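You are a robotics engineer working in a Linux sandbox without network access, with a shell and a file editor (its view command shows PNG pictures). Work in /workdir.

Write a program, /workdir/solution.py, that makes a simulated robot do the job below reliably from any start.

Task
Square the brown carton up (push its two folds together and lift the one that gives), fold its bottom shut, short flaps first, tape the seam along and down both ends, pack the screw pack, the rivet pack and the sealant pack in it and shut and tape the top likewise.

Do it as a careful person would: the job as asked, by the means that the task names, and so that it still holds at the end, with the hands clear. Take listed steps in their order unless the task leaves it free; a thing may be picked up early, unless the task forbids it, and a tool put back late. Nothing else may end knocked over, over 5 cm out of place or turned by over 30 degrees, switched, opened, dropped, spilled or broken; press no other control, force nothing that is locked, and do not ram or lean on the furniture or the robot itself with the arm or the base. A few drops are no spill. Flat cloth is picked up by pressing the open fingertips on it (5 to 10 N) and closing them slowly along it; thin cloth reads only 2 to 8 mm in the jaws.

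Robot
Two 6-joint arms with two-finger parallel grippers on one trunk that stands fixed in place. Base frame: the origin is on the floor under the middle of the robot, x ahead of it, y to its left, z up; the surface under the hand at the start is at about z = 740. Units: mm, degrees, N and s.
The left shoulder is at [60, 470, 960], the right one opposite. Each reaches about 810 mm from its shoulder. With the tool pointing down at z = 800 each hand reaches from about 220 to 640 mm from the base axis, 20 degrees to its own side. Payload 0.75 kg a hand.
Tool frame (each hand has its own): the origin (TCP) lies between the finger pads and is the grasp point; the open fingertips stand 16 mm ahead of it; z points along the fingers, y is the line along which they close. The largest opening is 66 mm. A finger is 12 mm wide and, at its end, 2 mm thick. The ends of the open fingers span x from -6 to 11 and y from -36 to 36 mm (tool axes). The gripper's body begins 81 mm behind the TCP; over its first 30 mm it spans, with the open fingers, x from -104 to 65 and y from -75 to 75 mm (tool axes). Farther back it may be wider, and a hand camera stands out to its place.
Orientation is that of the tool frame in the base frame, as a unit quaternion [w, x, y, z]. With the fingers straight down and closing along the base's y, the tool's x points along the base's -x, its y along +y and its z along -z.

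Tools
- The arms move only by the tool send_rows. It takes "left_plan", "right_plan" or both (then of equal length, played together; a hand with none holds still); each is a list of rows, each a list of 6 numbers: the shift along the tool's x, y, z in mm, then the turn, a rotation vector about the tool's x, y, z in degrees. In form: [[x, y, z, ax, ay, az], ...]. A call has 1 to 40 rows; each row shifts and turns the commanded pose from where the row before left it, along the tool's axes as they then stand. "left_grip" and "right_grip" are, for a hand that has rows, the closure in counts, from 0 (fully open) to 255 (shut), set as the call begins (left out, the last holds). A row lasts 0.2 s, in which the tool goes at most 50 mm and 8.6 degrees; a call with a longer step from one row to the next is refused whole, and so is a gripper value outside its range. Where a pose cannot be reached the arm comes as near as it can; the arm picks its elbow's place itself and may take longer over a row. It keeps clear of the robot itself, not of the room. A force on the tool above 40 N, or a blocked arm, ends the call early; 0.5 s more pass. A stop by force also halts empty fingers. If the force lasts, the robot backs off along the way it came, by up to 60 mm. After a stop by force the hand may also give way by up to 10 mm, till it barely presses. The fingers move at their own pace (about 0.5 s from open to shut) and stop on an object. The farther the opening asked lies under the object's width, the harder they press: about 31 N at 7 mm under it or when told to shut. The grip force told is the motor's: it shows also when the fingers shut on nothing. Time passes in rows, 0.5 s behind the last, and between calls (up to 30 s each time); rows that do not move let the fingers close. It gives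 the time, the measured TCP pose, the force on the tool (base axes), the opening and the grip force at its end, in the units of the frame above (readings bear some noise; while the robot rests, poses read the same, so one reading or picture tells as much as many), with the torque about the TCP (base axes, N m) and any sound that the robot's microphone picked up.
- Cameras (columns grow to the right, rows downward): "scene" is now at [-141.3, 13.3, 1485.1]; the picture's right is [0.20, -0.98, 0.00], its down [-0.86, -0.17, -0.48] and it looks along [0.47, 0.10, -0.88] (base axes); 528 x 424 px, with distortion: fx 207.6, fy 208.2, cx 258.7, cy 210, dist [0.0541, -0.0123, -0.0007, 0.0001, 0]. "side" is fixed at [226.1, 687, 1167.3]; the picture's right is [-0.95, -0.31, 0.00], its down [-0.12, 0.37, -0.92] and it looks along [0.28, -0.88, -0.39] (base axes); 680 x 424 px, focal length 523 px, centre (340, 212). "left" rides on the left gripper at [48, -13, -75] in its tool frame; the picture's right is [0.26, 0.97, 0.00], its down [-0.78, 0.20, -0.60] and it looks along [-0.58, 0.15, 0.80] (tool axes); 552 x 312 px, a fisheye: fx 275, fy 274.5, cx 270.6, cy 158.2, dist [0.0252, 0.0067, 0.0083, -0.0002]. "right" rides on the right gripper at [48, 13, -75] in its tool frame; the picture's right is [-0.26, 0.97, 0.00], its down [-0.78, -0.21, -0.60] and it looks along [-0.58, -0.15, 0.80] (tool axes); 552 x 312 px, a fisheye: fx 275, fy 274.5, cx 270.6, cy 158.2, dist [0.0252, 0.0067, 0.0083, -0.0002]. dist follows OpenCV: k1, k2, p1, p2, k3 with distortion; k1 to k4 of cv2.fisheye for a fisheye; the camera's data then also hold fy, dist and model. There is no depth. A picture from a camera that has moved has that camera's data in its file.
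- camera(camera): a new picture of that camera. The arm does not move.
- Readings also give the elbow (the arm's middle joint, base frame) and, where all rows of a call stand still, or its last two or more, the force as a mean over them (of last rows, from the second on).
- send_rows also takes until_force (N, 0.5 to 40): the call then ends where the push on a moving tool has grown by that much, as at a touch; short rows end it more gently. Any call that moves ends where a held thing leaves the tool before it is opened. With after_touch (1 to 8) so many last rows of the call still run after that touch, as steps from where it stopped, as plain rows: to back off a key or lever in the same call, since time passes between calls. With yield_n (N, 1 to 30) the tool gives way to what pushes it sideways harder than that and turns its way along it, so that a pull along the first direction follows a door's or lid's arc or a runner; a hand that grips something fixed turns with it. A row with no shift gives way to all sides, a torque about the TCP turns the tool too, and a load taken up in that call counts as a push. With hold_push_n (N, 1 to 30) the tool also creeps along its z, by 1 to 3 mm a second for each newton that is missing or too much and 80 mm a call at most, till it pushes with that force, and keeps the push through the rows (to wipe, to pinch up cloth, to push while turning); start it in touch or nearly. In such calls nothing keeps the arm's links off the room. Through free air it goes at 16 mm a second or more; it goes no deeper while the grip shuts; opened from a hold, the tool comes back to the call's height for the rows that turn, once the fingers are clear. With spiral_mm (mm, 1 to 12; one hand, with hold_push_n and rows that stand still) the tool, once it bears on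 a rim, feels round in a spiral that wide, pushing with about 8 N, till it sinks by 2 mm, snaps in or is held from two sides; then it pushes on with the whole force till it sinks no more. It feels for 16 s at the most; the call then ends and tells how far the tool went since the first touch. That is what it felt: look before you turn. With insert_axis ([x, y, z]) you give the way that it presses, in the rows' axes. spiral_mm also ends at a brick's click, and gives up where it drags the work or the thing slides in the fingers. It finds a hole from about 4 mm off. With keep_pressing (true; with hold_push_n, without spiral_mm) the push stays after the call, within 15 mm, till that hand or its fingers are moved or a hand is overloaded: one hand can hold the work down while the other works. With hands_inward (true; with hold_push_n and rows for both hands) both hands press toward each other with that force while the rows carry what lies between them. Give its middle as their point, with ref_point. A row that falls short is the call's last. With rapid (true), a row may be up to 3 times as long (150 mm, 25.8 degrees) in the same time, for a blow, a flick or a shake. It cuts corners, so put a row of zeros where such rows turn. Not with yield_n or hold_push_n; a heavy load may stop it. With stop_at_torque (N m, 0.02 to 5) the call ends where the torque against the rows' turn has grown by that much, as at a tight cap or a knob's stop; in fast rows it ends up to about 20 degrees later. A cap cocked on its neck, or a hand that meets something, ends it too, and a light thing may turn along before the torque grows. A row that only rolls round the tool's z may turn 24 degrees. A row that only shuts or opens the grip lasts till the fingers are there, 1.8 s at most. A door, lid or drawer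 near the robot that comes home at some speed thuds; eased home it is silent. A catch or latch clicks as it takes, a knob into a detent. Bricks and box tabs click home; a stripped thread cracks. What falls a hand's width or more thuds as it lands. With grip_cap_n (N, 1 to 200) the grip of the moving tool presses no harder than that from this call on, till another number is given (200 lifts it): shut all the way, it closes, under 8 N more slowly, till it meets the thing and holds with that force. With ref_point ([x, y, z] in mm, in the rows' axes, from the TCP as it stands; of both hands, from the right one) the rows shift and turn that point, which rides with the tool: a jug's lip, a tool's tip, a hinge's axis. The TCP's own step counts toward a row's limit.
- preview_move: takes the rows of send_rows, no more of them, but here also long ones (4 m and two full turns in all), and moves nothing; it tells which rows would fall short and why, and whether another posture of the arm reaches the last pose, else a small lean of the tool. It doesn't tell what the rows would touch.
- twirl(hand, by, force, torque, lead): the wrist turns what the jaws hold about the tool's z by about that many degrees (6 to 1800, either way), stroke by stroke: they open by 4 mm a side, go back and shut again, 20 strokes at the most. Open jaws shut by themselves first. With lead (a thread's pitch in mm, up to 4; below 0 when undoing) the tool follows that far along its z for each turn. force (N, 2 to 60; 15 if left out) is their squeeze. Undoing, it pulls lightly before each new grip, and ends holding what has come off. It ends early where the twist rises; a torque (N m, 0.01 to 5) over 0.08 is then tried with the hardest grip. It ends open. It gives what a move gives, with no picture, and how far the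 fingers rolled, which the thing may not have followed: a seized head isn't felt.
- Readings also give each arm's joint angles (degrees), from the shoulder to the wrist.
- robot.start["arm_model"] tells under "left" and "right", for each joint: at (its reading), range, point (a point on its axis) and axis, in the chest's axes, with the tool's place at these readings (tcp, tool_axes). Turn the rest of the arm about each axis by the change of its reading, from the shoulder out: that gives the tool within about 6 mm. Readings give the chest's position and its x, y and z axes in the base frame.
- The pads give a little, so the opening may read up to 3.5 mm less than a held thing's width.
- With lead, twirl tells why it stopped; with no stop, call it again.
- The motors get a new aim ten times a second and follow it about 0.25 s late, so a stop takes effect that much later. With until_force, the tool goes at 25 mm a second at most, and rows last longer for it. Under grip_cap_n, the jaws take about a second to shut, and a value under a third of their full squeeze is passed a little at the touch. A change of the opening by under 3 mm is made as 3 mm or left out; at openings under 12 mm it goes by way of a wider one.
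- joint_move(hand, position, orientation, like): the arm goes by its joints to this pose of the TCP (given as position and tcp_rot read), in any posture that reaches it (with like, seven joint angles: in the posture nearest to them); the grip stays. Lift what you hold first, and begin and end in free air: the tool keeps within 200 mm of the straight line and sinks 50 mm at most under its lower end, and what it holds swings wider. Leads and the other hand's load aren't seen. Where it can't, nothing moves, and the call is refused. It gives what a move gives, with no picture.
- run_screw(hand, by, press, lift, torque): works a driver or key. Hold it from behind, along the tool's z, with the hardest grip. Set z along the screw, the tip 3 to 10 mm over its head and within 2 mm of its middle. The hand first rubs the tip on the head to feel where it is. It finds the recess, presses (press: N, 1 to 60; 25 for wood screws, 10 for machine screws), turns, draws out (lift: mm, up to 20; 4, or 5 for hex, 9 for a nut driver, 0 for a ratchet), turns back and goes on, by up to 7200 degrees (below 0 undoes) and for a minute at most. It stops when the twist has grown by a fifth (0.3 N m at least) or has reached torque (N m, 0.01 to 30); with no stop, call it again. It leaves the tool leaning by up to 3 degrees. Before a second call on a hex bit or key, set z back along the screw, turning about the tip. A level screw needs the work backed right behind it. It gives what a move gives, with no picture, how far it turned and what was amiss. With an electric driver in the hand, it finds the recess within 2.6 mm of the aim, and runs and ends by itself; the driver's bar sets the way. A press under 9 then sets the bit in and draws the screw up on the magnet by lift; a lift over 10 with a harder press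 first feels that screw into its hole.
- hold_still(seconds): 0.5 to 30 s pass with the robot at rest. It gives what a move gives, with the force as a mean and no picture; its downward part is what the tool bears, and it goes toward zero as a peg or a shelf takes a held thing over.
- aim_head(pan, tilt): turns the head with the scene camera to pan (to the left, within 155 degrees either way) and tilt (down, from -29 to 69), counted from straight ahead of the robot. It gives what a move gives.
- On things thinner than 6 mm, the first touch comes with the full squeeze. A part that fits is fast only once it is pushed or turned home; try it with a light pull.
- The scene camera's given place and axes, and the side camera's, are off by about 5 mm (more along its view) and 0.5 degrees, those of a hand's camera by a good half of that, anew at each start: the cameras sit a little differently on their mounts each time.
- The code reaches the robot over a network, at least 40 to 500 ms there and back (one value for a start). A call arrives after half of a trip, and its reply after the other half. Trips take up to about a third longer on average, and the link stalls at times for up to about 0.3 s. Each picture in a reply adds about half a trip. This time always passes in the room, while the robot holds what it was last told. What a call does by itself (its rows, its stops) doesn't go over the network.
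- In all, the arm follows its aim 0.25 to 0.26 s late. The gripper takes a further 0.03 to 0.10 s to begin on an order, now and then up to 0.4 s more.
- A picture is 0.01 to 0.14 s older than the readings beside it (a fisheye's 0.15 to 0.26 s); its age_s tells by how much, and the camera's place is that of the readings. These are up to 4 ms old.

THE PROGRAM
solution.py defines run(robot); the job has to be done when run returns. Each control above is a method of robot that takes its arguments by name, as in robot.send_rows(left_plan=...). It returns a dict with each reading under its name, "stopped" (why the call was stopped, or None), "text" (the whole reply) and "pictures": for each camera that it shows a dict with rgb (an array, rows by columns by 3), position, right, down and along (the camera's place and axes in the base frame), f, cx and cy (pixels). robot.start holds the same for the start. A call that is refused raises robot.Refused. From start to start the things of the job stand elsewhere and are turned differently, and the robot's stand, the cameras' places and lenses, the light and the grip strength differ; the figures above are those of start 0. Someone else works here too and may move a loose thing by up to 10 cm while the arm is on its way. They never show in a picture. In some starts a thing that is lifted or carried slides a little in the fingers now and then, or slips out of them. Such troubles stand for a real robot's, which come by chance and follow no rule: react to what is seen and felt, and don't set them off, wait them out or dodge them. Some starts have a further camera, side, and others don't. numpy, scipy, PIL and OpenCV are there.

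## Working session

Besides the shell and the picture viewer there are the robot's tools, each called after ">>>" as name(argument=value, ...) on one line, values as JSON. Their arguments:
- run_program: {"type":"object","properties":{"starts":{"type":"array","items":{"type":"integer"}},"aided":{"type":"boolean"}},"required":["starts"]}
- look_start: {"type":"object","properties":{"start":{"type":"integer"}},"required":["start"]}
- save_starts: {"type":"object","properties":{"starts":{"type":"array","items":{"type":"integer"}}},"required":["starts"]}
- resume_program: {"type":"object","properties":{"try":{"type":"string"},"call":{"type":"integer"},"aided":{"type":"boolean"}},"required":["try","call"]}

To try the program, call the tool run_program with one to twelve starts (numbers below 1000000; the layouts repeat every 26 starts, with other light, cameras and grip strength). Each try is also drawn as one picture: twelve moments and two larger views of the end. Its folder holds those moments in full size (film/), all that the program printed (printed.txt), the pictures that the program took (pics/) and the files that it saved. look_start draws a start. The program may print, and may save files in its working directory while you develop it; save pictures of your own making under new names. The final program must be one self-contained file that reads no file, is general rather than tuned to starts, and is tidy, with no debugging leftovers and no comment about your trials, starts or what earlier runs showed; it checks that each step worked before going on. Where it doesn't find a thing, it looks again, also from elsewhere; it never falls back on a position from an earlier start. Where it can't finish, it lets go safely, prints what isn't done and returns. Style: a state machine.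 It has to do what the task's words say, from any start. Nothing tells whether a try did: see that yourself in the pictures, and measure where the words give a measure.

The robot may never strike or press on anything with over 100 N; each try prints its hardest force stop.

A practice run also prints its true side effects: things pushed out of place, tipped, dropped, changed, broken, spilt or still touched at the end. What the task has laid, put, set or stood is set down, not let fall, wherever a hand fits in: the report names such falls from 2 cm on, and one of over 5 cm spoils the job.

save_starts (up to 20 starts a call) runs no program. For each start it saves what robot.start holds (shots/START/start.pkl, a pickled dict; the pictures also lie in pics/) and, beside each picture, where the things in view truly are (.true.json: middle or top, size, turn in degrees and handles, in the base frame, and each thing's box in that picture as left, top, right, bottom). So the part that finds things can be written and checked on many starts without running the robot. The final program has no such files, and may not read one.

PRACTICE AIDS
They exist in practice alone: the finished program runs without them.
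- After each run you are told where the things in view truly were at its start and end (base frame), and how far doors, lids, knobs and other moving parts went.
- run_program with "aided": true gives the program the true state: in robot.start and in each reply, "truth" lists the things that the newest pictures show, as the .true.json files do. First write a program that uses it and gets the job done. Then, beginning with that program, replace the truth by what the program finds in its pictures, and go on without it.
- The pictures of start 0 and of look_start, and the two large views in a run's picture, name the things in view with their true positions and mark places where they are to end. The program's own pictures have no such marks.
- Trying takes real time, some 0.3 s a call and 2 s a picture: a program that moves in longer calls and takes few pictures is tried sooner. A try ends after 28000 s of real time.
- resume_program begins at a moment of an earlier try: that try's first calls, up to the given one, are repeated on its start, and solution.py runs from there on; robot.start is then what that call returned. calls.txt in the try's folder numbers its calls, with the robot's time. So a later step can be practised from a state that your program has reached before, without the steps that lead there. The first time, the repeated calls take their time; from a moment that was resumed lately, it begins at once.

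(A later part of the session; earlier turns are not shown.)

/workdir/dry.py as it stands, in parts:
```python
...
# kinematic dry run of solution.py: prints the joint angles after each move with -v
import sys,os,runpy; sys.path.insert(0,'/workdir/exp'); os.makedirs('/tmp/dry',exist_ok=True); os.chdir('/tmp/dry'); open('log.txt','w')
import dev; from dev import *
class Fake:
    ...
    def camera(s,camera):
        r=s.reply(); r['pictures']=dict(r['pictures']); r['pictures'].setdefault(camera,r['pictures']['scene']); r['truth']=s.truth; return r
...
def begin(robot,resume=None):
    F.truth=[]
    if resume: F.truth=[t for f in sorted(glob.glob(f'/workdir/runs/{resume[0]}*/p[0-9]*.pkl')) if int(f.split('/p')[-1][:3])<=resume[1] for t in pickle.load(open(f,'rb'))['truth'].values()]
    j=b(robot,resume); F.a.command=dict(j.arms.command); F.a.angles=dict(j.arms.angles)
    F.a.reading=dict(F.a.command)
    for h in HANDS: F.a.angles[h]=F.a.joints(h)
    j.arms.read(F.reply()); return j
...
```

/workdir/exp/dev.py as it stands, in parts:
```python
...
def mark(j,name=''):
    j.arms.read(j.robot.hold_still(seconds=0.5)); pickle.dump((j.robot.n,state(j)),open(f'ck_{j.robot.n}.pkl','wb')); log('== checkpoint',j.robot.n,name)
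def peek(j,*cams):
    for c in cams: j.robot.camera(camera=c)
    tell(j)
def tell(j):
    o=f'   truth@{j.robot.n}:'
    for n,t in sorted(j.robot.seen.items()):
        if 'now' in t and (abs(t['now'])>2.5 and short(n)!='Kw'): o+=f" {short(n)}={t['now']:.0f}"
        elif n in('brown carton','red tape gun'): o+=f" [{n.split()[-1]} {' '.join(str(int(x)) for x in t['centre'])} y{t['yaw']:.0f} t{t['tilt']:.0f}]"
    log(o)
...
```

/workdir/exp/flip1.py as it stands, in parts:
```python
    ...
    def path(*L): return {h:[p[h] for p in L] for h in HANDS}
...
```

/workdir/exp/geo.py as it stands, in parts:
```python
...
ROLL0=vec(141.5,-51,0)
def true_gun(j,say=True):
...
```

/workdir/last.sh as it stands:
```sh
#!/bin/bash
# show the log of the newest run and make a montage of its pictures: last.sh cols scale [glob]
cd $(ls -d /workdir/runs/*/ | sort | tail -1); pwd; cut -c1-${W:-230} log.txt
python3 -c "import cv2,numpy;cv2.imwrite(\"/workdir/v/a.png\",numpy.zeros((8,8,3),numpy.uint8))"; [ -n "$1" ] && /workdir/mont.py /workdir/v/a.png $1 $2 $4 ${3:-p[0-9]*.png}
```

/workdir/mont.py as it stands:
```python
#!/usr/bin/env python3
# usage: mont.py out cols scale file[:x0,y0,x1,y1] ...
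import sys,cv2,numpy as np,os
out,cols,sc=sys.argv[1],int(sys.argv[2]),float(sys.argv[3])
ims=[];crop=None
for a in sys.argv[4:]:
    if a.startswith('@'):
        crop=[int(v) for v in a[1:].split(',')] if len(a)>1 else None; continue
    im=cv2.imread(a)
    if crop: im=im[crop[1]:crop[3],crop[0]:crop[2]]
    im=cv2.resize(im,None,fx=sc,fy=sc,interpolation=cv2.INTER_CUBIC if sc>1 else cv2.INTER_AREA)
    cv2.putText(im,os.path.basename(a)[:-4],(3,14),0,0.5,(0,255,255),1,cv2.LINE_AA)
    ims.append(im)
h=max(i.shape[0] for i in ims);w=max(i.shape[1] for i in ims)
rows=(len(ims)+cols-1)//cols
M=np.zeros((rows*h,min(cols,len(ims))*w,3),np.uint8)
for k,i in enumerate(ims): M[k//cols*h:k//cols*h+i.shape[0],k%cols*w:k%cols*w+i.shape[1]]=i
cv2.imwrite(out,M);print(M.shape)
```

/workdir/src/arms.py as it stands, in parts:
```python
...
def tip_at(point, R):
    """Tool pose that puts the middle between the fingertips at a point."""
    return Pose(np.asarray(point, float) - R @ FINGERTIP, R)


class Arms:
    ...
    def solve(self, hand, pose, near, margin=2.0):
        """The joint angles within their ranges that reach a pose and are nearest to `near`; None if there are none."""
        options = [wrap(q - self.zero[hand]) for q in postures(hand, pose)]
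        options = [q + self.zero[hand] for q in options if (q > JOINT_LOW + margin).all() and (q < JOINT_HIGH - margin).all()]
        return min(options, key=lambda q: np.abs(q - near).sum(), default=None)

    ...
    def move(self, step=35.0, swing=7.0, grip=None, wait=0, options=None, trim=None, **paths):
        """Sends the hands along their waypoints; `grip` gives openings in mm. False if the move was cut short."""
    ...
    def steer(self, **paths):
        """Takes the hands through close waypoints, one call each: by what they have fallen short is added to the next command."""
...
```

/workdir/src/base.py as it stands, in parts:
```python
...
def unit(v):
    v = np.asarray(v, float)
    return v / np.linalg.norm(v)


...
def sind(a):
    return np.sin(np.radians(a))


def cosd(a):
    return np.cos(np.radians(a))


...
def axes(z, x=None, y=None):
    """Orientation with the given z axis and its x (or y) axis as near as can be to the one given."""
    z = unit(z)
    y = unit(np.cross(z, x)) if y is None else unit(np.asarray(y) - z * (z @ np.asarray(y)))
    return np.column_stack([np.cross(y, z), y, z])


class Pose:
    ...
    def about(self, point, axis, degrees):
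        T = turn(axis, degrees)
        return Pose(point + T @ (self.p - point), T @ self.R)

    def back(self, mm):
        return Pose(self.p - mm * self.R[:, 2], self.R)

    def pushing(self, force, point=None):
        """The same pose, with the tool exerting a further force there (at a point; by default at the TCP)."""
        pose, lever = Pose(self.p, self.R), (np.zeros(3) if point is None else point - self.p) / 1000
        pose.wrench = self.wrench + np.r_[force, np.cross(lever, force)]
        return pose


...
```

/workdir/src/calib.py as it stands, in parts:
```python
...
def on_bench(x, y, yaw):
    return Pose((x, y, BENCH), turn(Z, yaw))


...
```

View /workdir/v/a.png

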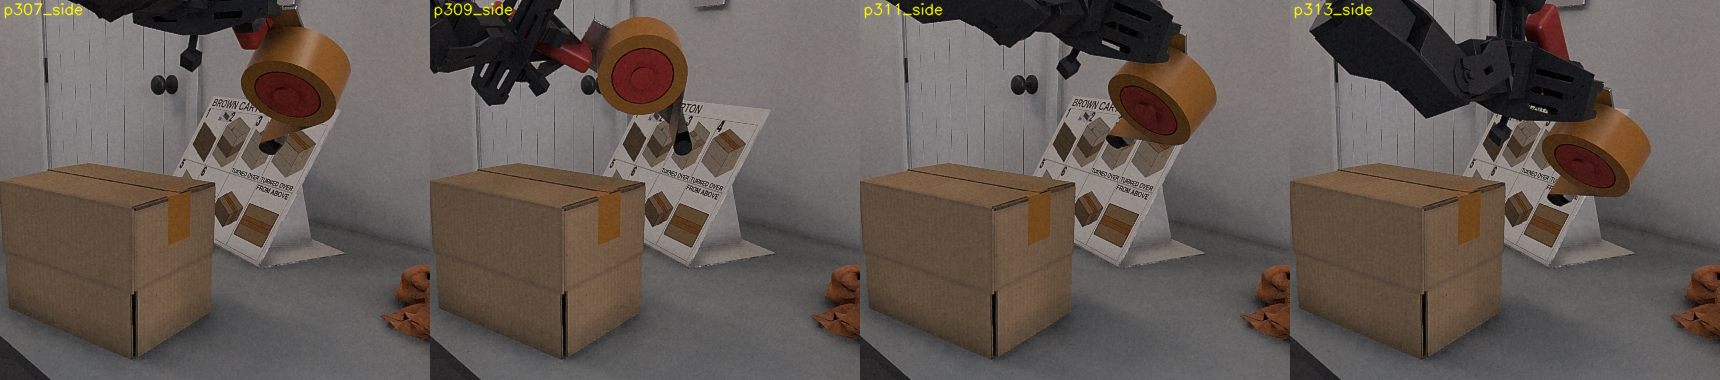

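```bash
cd /workdir
cat > solution.py <<'EOF'
import sys; sys.path.insert(0,'/workdir/exp')
from geo import *
def run(robot):
    j=begin(robot,('042',299)); a=j.arms; fake=robot.__class__.__name__=='Fake'
    H=j.H; d=-H.R[:,0]; PAD=vec(-43,-17.9,-2)
    grasp=lambda al:Pose(PAD,axes((sind(al),0,-cosd(al)),x=X)).back(9)
    def see(c='side'): j.robot.camera(camera=c); true_gun(j)
    G=on_bench(439,-569,13)+29*Z; T=G@grasp(0)
    Q=lambda x,y,h,t=40:H@tip_at((x,y,h),axes((sind(t),0,-cosd(t)),x=-X))
    a.move(right=T.back(6),left=Q(-95,0,40),step=20); a.steer(right=[T]); a.move(grip=dict(right=0),wait=3,left=[Q(-95,0,2),Q(-95,0,2).pushing(-14*Z)],step=8); see('scene')
    a.move(right=T+260*Z,step=20); see('scene')
    out=unit(vec(340,-30,0)); S=Pose(SHOULDER['right']*(1,1,0)+370*out+(740+154+43)*Z,axes(-out,x=-Z))@Pose(-PAD)
    hang=lambda g,al:(g@grasp(al)).pushing(4.5*Z,g@(20,0,0))
    q=lambda T:a.solve('right',T,vec(0,0,100,0,0,0))
    a.move(right=q((S+90*Z)@grasp(48)),step=25,swing=6); see()
    a.move(right=[hang(S+10*Z,48),(S@grasp(48)).pushing(-5*Z)],step=10); see()
    a.move(right=[(S@grasp(al)).pushing(-5*Z) for al in (36,24,12,0)],swing=4); see()
    a.move(right=hang(S+140*Z,0)); see(); mark(j)
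    def gun(x,z,lean,n=0,N=0,T=0):
        R=axes(np.cross(Z,d),x=-cosd(lean)*Z-sind(lean)*d); p=H@(x,0,z); g=Pose(p-R@ROLL0,R)
        F=H.R@(-N*vec(sind(n),0,cosd(n))+T*vec(-cosd(n),0,sind(n))); c=g@PAD
        twist=(np.cross(p-c,F)+np.cross(g@(20,0,0)-c,4.5*Z))@R[:,2]/1000*8
        return (g@grasp(0)).about(c,R[:,2],twist).pushing(4.5*Z,g@(20,0,0)).pushing(F,p)
    def go(*pts,step=6): a.move(right=[gun(*p) for p in pts],step=step,swing=4); see()
    edge=lambda s,n:(s*123.6+12.5*sind(n),12.5*cosd(n))
    go((170,-45,-8),step=25)
    go((136,-45,-8),(136,-45,-8,90,2),step=4)
    go((136,-45,-8,90,4))
    go((136,-35,-8,90,3,2),(136,-5,-8,90,3,2))
    go(*[(*edge(1,n),-5,n,3,2) for n in (90,60,30,0)],(100,12.5,0,0,5,2))
    go((20,12.5,5,0,6,2)); tell(j); mark(j)
    go((20,12.5,5,0,9,0))
    a.move(left=[Q(-95,0,2),Q(-110,0,50),PARK])
    go((-115,12.5,45,0,8,2)); tell(j); mark(j)
    go(*[(*edge(-1,n),52,n,N,2) for n,N in ((0,6),(-30,4),(-60,2),(-90,1.5))]); tell(j)
    go((-130,-50,55,-90,1.5,2)); tell(j); mark(j)
    for L in (38,25,10): go((-130,-50,L,-90,1.5,1)); tell(j)
    go((-190,-30,10),(-190,60,0)); peek(j,'scene')
EOF
./dry.py -v 2>&1 | tail -32 | cut -c1-90
```

```text
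t4 l [ 388 -108 985] [ 56 40 54 20 48 -29] |J5|>48 r [ 398 -596 775] [-21 24 118 1 39 147]
t5 r [ 404 -597 776] [-21 24 117 1 38 147] |J5|>38
t8 l [382 -96 901] [ 56 43 62 22 43 -31] |J5|>42 r [ 404 -597 776] [-21 24 117 1 38 147] |
t11 r [ 404 -598 1045] [-21 0 93 1 85 147] |J5|>42
t18 r [ 422 -501 1037] [ -5 -23 128 1 32 0] |J5|>32
t20 r [ 418 -502 930] [ -5 -13 140 1 12 0] |J5|>12
t24 r [ 415 -504 928] [ -5 16 161 1 -85 0] |J5|>2
t25 r [ 420 -503 1098] [ -5 -28 152 1 -37 -0] |J5|>37
t27 r [ 455 -432 1073] [ -2 -16 147 -20 -46 24] |J5|>39
t29 r [ 443 -396 1074] [ 9 -18 149 -6 -44 17] |J5|>44
t30 r [ 442 -393 1074] [ 9 -18 149 -6 -44 21] |J5|>44
t32 r [ 441 -393 1128] [ 9 -25 144 -8 -33 22] |J5|>33
t36 r [ 429 -337 1134] [ 27 -26 141 30 -30 -25] |J5|>27
t40 r [ 409 -242 1125] [ 50 -16 134 60 -45 -53] |J5|>31
t41 r [ 411 -246 1119] [ 50 -16 134 60 -45 -57] |J5|>45
t47 l [ 370 466 1176] [ -2 -17 87 3 94 -1] |J5|>42
t56 r [ 353 -13 1088] [ 77 19 96 80 -67 -96] |J5|>46
t57 r [ 347 10 1084] [ 78 23 91 81 -68 -100] |J5|>67
t60 r [ 346 42 1068] [ 79 31 82 81 -70 -119] |J5|>68
t63 r [ 345 40 1005] [ 79 36 86 78 -72 -113] |J5|>70
t66 r [ 357 -6 1055] [ 77 25 96 76 -70 -97] |J5|>70
t68 r [ 365 -45 1069] [ 74 18 105 74 -68 -82] |J5|>68
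t70 r [ 375 -93 1075] [ 71 10 115 70 -66 -63] |J5|>66
t76 r [ 366 -64 1192] [ 73 6 97 82 -62 -74] |J5|>62
dry ok, time 76
```

```bash
cd /workdir && sed -i 's/+370\*out/+440*out/' solution.py && ./dry.py
```

```text
dry ok, time 77
```

>>> resume_program(try="042_start75", call=299, aided=true)

```text
start 75: the program ran to its end; ended at 550 s after 49 calls; force stops 0; side effects: parcel gun is still touched; picture: runs/043_start75/film.png
truly, at the start (base frame, mm): brown carton middle [426.0, -145.0, 742.0], turned -90.0 degrees; screw pack middle [327.0, 110.0, 760.0], turned -103.0 degrees; brown carton inside top [382.0, -145.0, 828.0], turned -90.0 degrees; rivet pack middle [467.0, 156.0, 758.0], turned -95.0 degrees; sealant pack middle [556.0, 111.0, 757.0], turned -10.0 degrees; brown carton left wall middle [426.0, -110.0, 749.0], turned to 2.0 degrees (shut 90.0, open 0.0); brown carton left bottom flap middle [336.0, -110.0, 749.0], turned to 0.0 degrees (shut 90.0, open 0.0); brown carton front bottom flap middle [333.0, -145.0, 742.0], turned to 0.0 degrees (shut 90.0, open 0.0); brown carton back wall middle [427.0, -315.0, 752.0], turned to 178.0 degrees (shut 90.0, open 0.0); brown carton back bottom flap middle [334.0, -315.0, 752.0], turned to 0.0 degrees (shut 90.0, open 0.0); brown carton left top flap middle [516.0, -109.0, 749.0], turned to 0.0 degrees (shut 90.0, open 0.0); brown carton front top flap middle [520.0, -144.0, 742.0], turned to 0.0 degrees (shut 90.0, open 0.0); brown carton right bottom flap middle [338.0, -350.0, 745.0], turned to -0.0 degrees (shut 90.0, open 0.0); brown carton right wall middle [428.0, -350.0, 745.0], turned to 2.0 degrees (shut 90.0, open 0.0); brown carton back top flap middle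 [521.0, -314.0, 752.0], turned to 0.0 degrees (shut 90.0, open 0.0); brown carton right top flap middle [517.0, -349.0, 745.0], turned to -0.0 degrees (shut 90.0, open 0.0)
truly, at the end (base frame, mm): brown carton middle [326.0, -227.0, 876.0], turned -77.0 degrees; screw pack middle [319.0, 133.0, 760.0], turned -83.0 degrees; brown carton inside top [411.0, -208.0, 921.0], turned -77.0 degrees; rivet pack middle [467.0, 156.0, 758.0], turned -95.0 degrees; sealant pack middle [556.0, 111.0, 757.0], turned -10.0 degrees; red tape gun middle [375.0, -64.0, 1124.0], turned 51.0 degrees; brown carton left bottom flap middle [394.0, -128.0, 923.0], turned to 90.0 degrees (shut 90.0, open 0.0); brown carton back bottom flap middle [452.0, -193.0, 927.0], turned to 90.0 degrees (shut 90.0, open 0.0); brown carton front bottom flap middle [368.0, -217.0, 927.0], turned to 90.3 degrees (shut 90.0, open 0.0); brown carton left wall middle [383.0, -86.0, 876.0], turned to 91.7 degrees (shut 90.0, open 0.0); brown carton right bottom flap middle [426.0, -282.0, 923.0], turned to 90.0 degrees (shut 90.0, open 0.0); brown carton back wall middle [494.0, -183.0, 876.0], turned to 88.3 degrees (shut 90.0, open 0.0); brown carton left top flap middle [383.0, -87.0, 787.0], turned to 0.8 degrees (shut 90.0, open 0.0); brown carton right wall middle [437.0, -324.0, 876.0], turned to 91.7 degrees (shut 90.0, open 0.0); brown carton front top flap middle [326.0, -227.0, 783.0], turned to -0.1 degrees (shut 90.0, open 0.0); brown carton back top flap middle [494.0, -184.0, 783.0], turned to 0.6 degrees (shut 90.0, open 0.0)
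truly, parts that move: brown carton left wall turns from 90 (shut) to 0 (open) degrees: 2 at the start, 2 to 91.7 on the way, 91.7 at the end; brown carton left bottom flap turns from 90 (shut) to 0 (open) degrees: 0 at the start, 0 to 90 on the way, 90 at the end; brown carton front bottom flap turns from 90 (shut) to 0 (open) degrees: 0 at the start, 0 to 90.3 on the way, 90.3 at the end; brown carton back wall turns from 90 (shut) to 0 (open) degrees: 178 at the start, 88.3 to 178 on the way, 88.3 at the end; brown carton back bottom flap turns from 90 (shut) to 0 (open) degrees: 0 at the start, 0 to 90 on the way, 90 at the end; brown carton left top flap turns from 90 (shut) to 0 (open) degrees: 0 at the start, 0 to 0.8 on the way, 0.8 at the end; brown carton front top flap turns from 90 (shut) to 0 (open) degrees: 0 at the start, -1.5 to 1.2 on the way, -0.1 at the end; brown carton right bottom flap turns from 90 (shut) to 0 (open) degrees: -0 at the start, -0 to 90 on the way, 90 at the end
```

```bash
cd /workdir && ./last.sh 6 .75 "p*_side.png" @130,0,560,380
```

```text
/workdir/runs/043_start75
#300 t468 L[383 -105 981] e[0 1 -2] a0 F[-5 8 -1] w66 R[398 -594 782] e[-3 2 0] a1 F[0 0 2] w44
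#301 t468 R[398 -596 775] e[-3 0 -1] a0 F[-2 0 2] w44
#302 t471 L[383 -108 947] e[1 -1 2] a1 F[-1 1 19] w66 R[398 -596 775] e[-3 0 -1] a0 F[-2 -1 2] w22
      gun al,z,x [-0.  1. -0.] tcp [-45. -18.   6.] roller [ 414.   92. -160.] lean 90 axis [ 0. 57.]
#304 t475 R[397 -596 1035] e[-4 0 -1] a1 F[1 0 -7] w22
      gun al,z,x [50. -0. -1.] tcp [-53. -19.   0.] roller [413.  28. -43.] lean 1 axis [-0. 36.]
#306 t481 R[487 -508 1028] e[-5 0 -5] a1 F[6 0 -3] w22
      gun al,z,x [50.  0.  0.] tcp [-53. -17.   1.] roller [281.  26. -95.] lean 0 axis [-18.  -1.]
#308 t484 R[491 -507 945] e[-2 1 2] a0 F[0 0 9] w22
      gun al,z,x [48.  2. -1.] tcp [-53. -17.   1.] roller [ 275.   30. -176.] lean -2 axis [-19.  -0.]
#310 t488 R[487 -508 935] e[-3 0 -2] a1 F[0 -2 6] w22
      gun al,z,x [ 1.  3. -0.] tcp [-43. -17.   6.] roller [ 272.   30. -176.] lean -3 axis [-18.  -0.]
#312 t490 R[487 -507 1083] e[-2 1 6] a1 F[0 -2 -8] w22
      gun al,z,x [ 2.  2. -0.] tcp [-44. -17.   6.] roller [278.  36. -30.] lean -1 axis [-18.  -2.]
== checkpoint 314 
#315 t493 R[447 -430 1066] e[-3 0 4] a0 F[5 -1 -5] w22
      gun al,z,x [ 2.  2. -0.] tcp [-44. -16.   6.] roller [163.   3. -40.] lean -9 axis [-0. -2.]
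#317 t496 R[439 -400 1065] e[-3 -2 3] a1 F[6 -2 -6] w22
      gun al,z,x [ 2. -1. -0.] tcp [-44. -17.   6.] roller [133.   3. -41.] lean -9 axis [-1. -2.]
#319 t497 R[439 -399 1065] e[-3 -1 3] a1 F[3 -4 -4] w23
      gun al,z,x [ 2. -5.  0.] tcp [-45. -17.   6.] roller [134.   3. -43.] lean -9 axis [-1. -2.]
#321 t499 R[438 -393 1114] e[-4 4 12] a2 F[2 -1 -7] w23
      gun al,z,x [ 2. -5. -0.] tcp [-45. -16.   6.] roller [129.   6.   6.] lean -8 axis [ 0. -3.]
#323 t503 R[424 -335 1128] e[-4 3 2] a1 F[-3 -3 -2] w22
      gun al,z,x [ 2.  0. -0.] tcp [-46. -17.   6.] roller [89.  1. 12.] lean -2 axis [ 1. -2.]
#325 t508 R[405 -240 1130] e[-2 4 3] a1 F[-2 -4 2] w22 heard: rip, rip, rip
      gun al,z,x [ 1.  1. -0.] tcp [-47. -17.   5.] roller [10.  4. 12.] lean 3 axis [ 1. -2.]
   truth@326: Kbf=90 [carton 325 -227 876 y-77 t90] fbf=90 lbf=90 lw=92 [gun 420 -258 1085 y-45 t92] rbf=90 rw=92
== checkpoint 327 
#328 t510 R[405 -239 1130] e[-2 5 2] a1 F[-1 0 6] w22
      gun al,z,x [ 1.  3. -0.] tcp [-46. -17.   6.] roller [11.  5. 13.] lean 4 axis [ 0. -2.]
#330 t516 L[369 475 1176] e[-5 5 1] a1 F[5 -1 4] w66
#332 t526 R[347 11 1084] e[-2 3 -11] a1 F[-1 -7 1] w25 heard: rip, rip, rip, rip heard: rip
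      gun al,z,x [  1. -11.  -1.] tcp [-43. -17.   7.] roller [-106.    2.   10.] lean 50 axis [ 2. -0.]
   truth@333: Kbf=90 [carton 325 -227 876 y-77 t90] fbf=90 lbf=90 lw=92 [gun 367 -29 1069 y-76 t90] rbf=90 rw=92
== checkpoint 334 
#335 t530 R[343 46 1061] e[3 0 -7] a2 F[-1 -5 -1] w22
      gun al,z,x [ 0. -4. -1.] tcp [-44. -17.   6.] roller [-116.    2.   11.] lean 60 axis [-0. -0.]
   truth@336: Kbf=90 [carton 325 -227 876 y-77 t90] fbf=90 lbf=90 lw=92 [gun 363 2 1054 y-77 t90] rbf=90 rw=92
#337 t533 R[342 48 1012] e[2 1 0] a4 F[0 2 6] w27 heard: rip
      gun al,z,x [  1. -17.  -1.] tcp [-43. -16.   6.] roller [-90.   6.  11.] lean 78 axis [ 1. -1.]
   truth@338: Kbf=90 [carton 325 -227 876 y-77 t90] fbf=90 lbf=90 lw=92 [gun 362 6 1019 y-76 t91] rbf=90 rw=92
== checkpoint 339 
#340 t537 R[351 5 1051] e[1 1 7] a4 F[1 7 2] w27 heard: rip
      gun al,z,x [ -0. -19.  -1.] tcp [-43. -17.   6.] roller [-68.   4.  11.] lean 64 axis [ 1. -1.]
   truth@341: Kbf=90 [carton 325 -227 876 y-77 t90] fbf=90 lbf=90 lw=92 [gun 371 -38 1048 y-75 t91] rbf=90 rw=92
#342 t540 R[358 -31 1076] e[-1 3 16] a5 F[1 6 6] w28 heard: rip
      gun al,z,x [ -0. -21.  -1.] tcp [-42. -17.   7.] roller [-55.   8.  11.] lean 53 axis [ 2. -2.]
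   truth@343: Kbf=90 [carton 325 -227 876 y-77 t90] fbf=90 lbf=90 lw=92 [gun 379 -72 1065 y-74 t92] rbf=90 rw=92
#344 t543 R[366 -79 1104] e[-3 3 38] a7 F[-2 4 19] w29
      gun al,z,x [ -1. -22.  -0.] tcp [-42. -17.   6.] roller [-46.  13.  11.] lean 39 axis [ 1. -5.]
   truth@345: Kbf=90 [carton 328 -227 876 y-77 t90] fbf=90 lbf=90 lw=92 [gun 387 -115 1082 y-69 t95] rbf=90 rw=92
#346 t549 R[361 -50 1171] e[-2 5 -2] a2 F[0 3 -7] w22 heard: rip, rip
      gun al,z,x [ 1.  4. -1.] tcp [-47. -18.   6.] roller [-202.    2.   56.] lean -2 axis [ 1. -1.]
   truth@348: Kbf=90 [carton 326 -227 876 y-77 t90] fbf=90 lbf=90 lw=92 [gun 375 -64 1124 y51 t91] rbf=90 rw=92
(855, 1932, 3)
```

View /workdir/v/a.png

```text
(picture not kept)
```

```bash
cd /workdir && ls && wc -l src/* exp/*.py solution.py
```

```text
dry.py
exp
last.sh
mont.py
pics
runs
shots
solution.py
src
start0
summ.py
v
      1 src/ORDER
      0 src/__pycache__
    145 src/arms.py
    135 src/base.py
    183 src/calib.py
     59 src/job.py
     66 src/view.py
    142 exp/arms_old.py
     59 exp/calfit.py
     32 exp/calmodel.py
     29 exp/calmodel2.py
     25 exp/carry1.py
     73 exp/dev.py
     17 exp/fing.py
     22 exp/flip1.py
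     21 exp/fold1.py
     22 exp/fold2.py
     29 exp/fold3.py
     26 exp/fold4.py
     77 exp/geo.py
     94 exp/lib.py
     16 exp/rect.py
     17 exp/standup.py
     13 exp/stiff.py
     11 exp/stiff2.py
     22 exp/t_cal.py
     38 solution.py
   1374 totalwc: src/__pycache__: Is a directory
```

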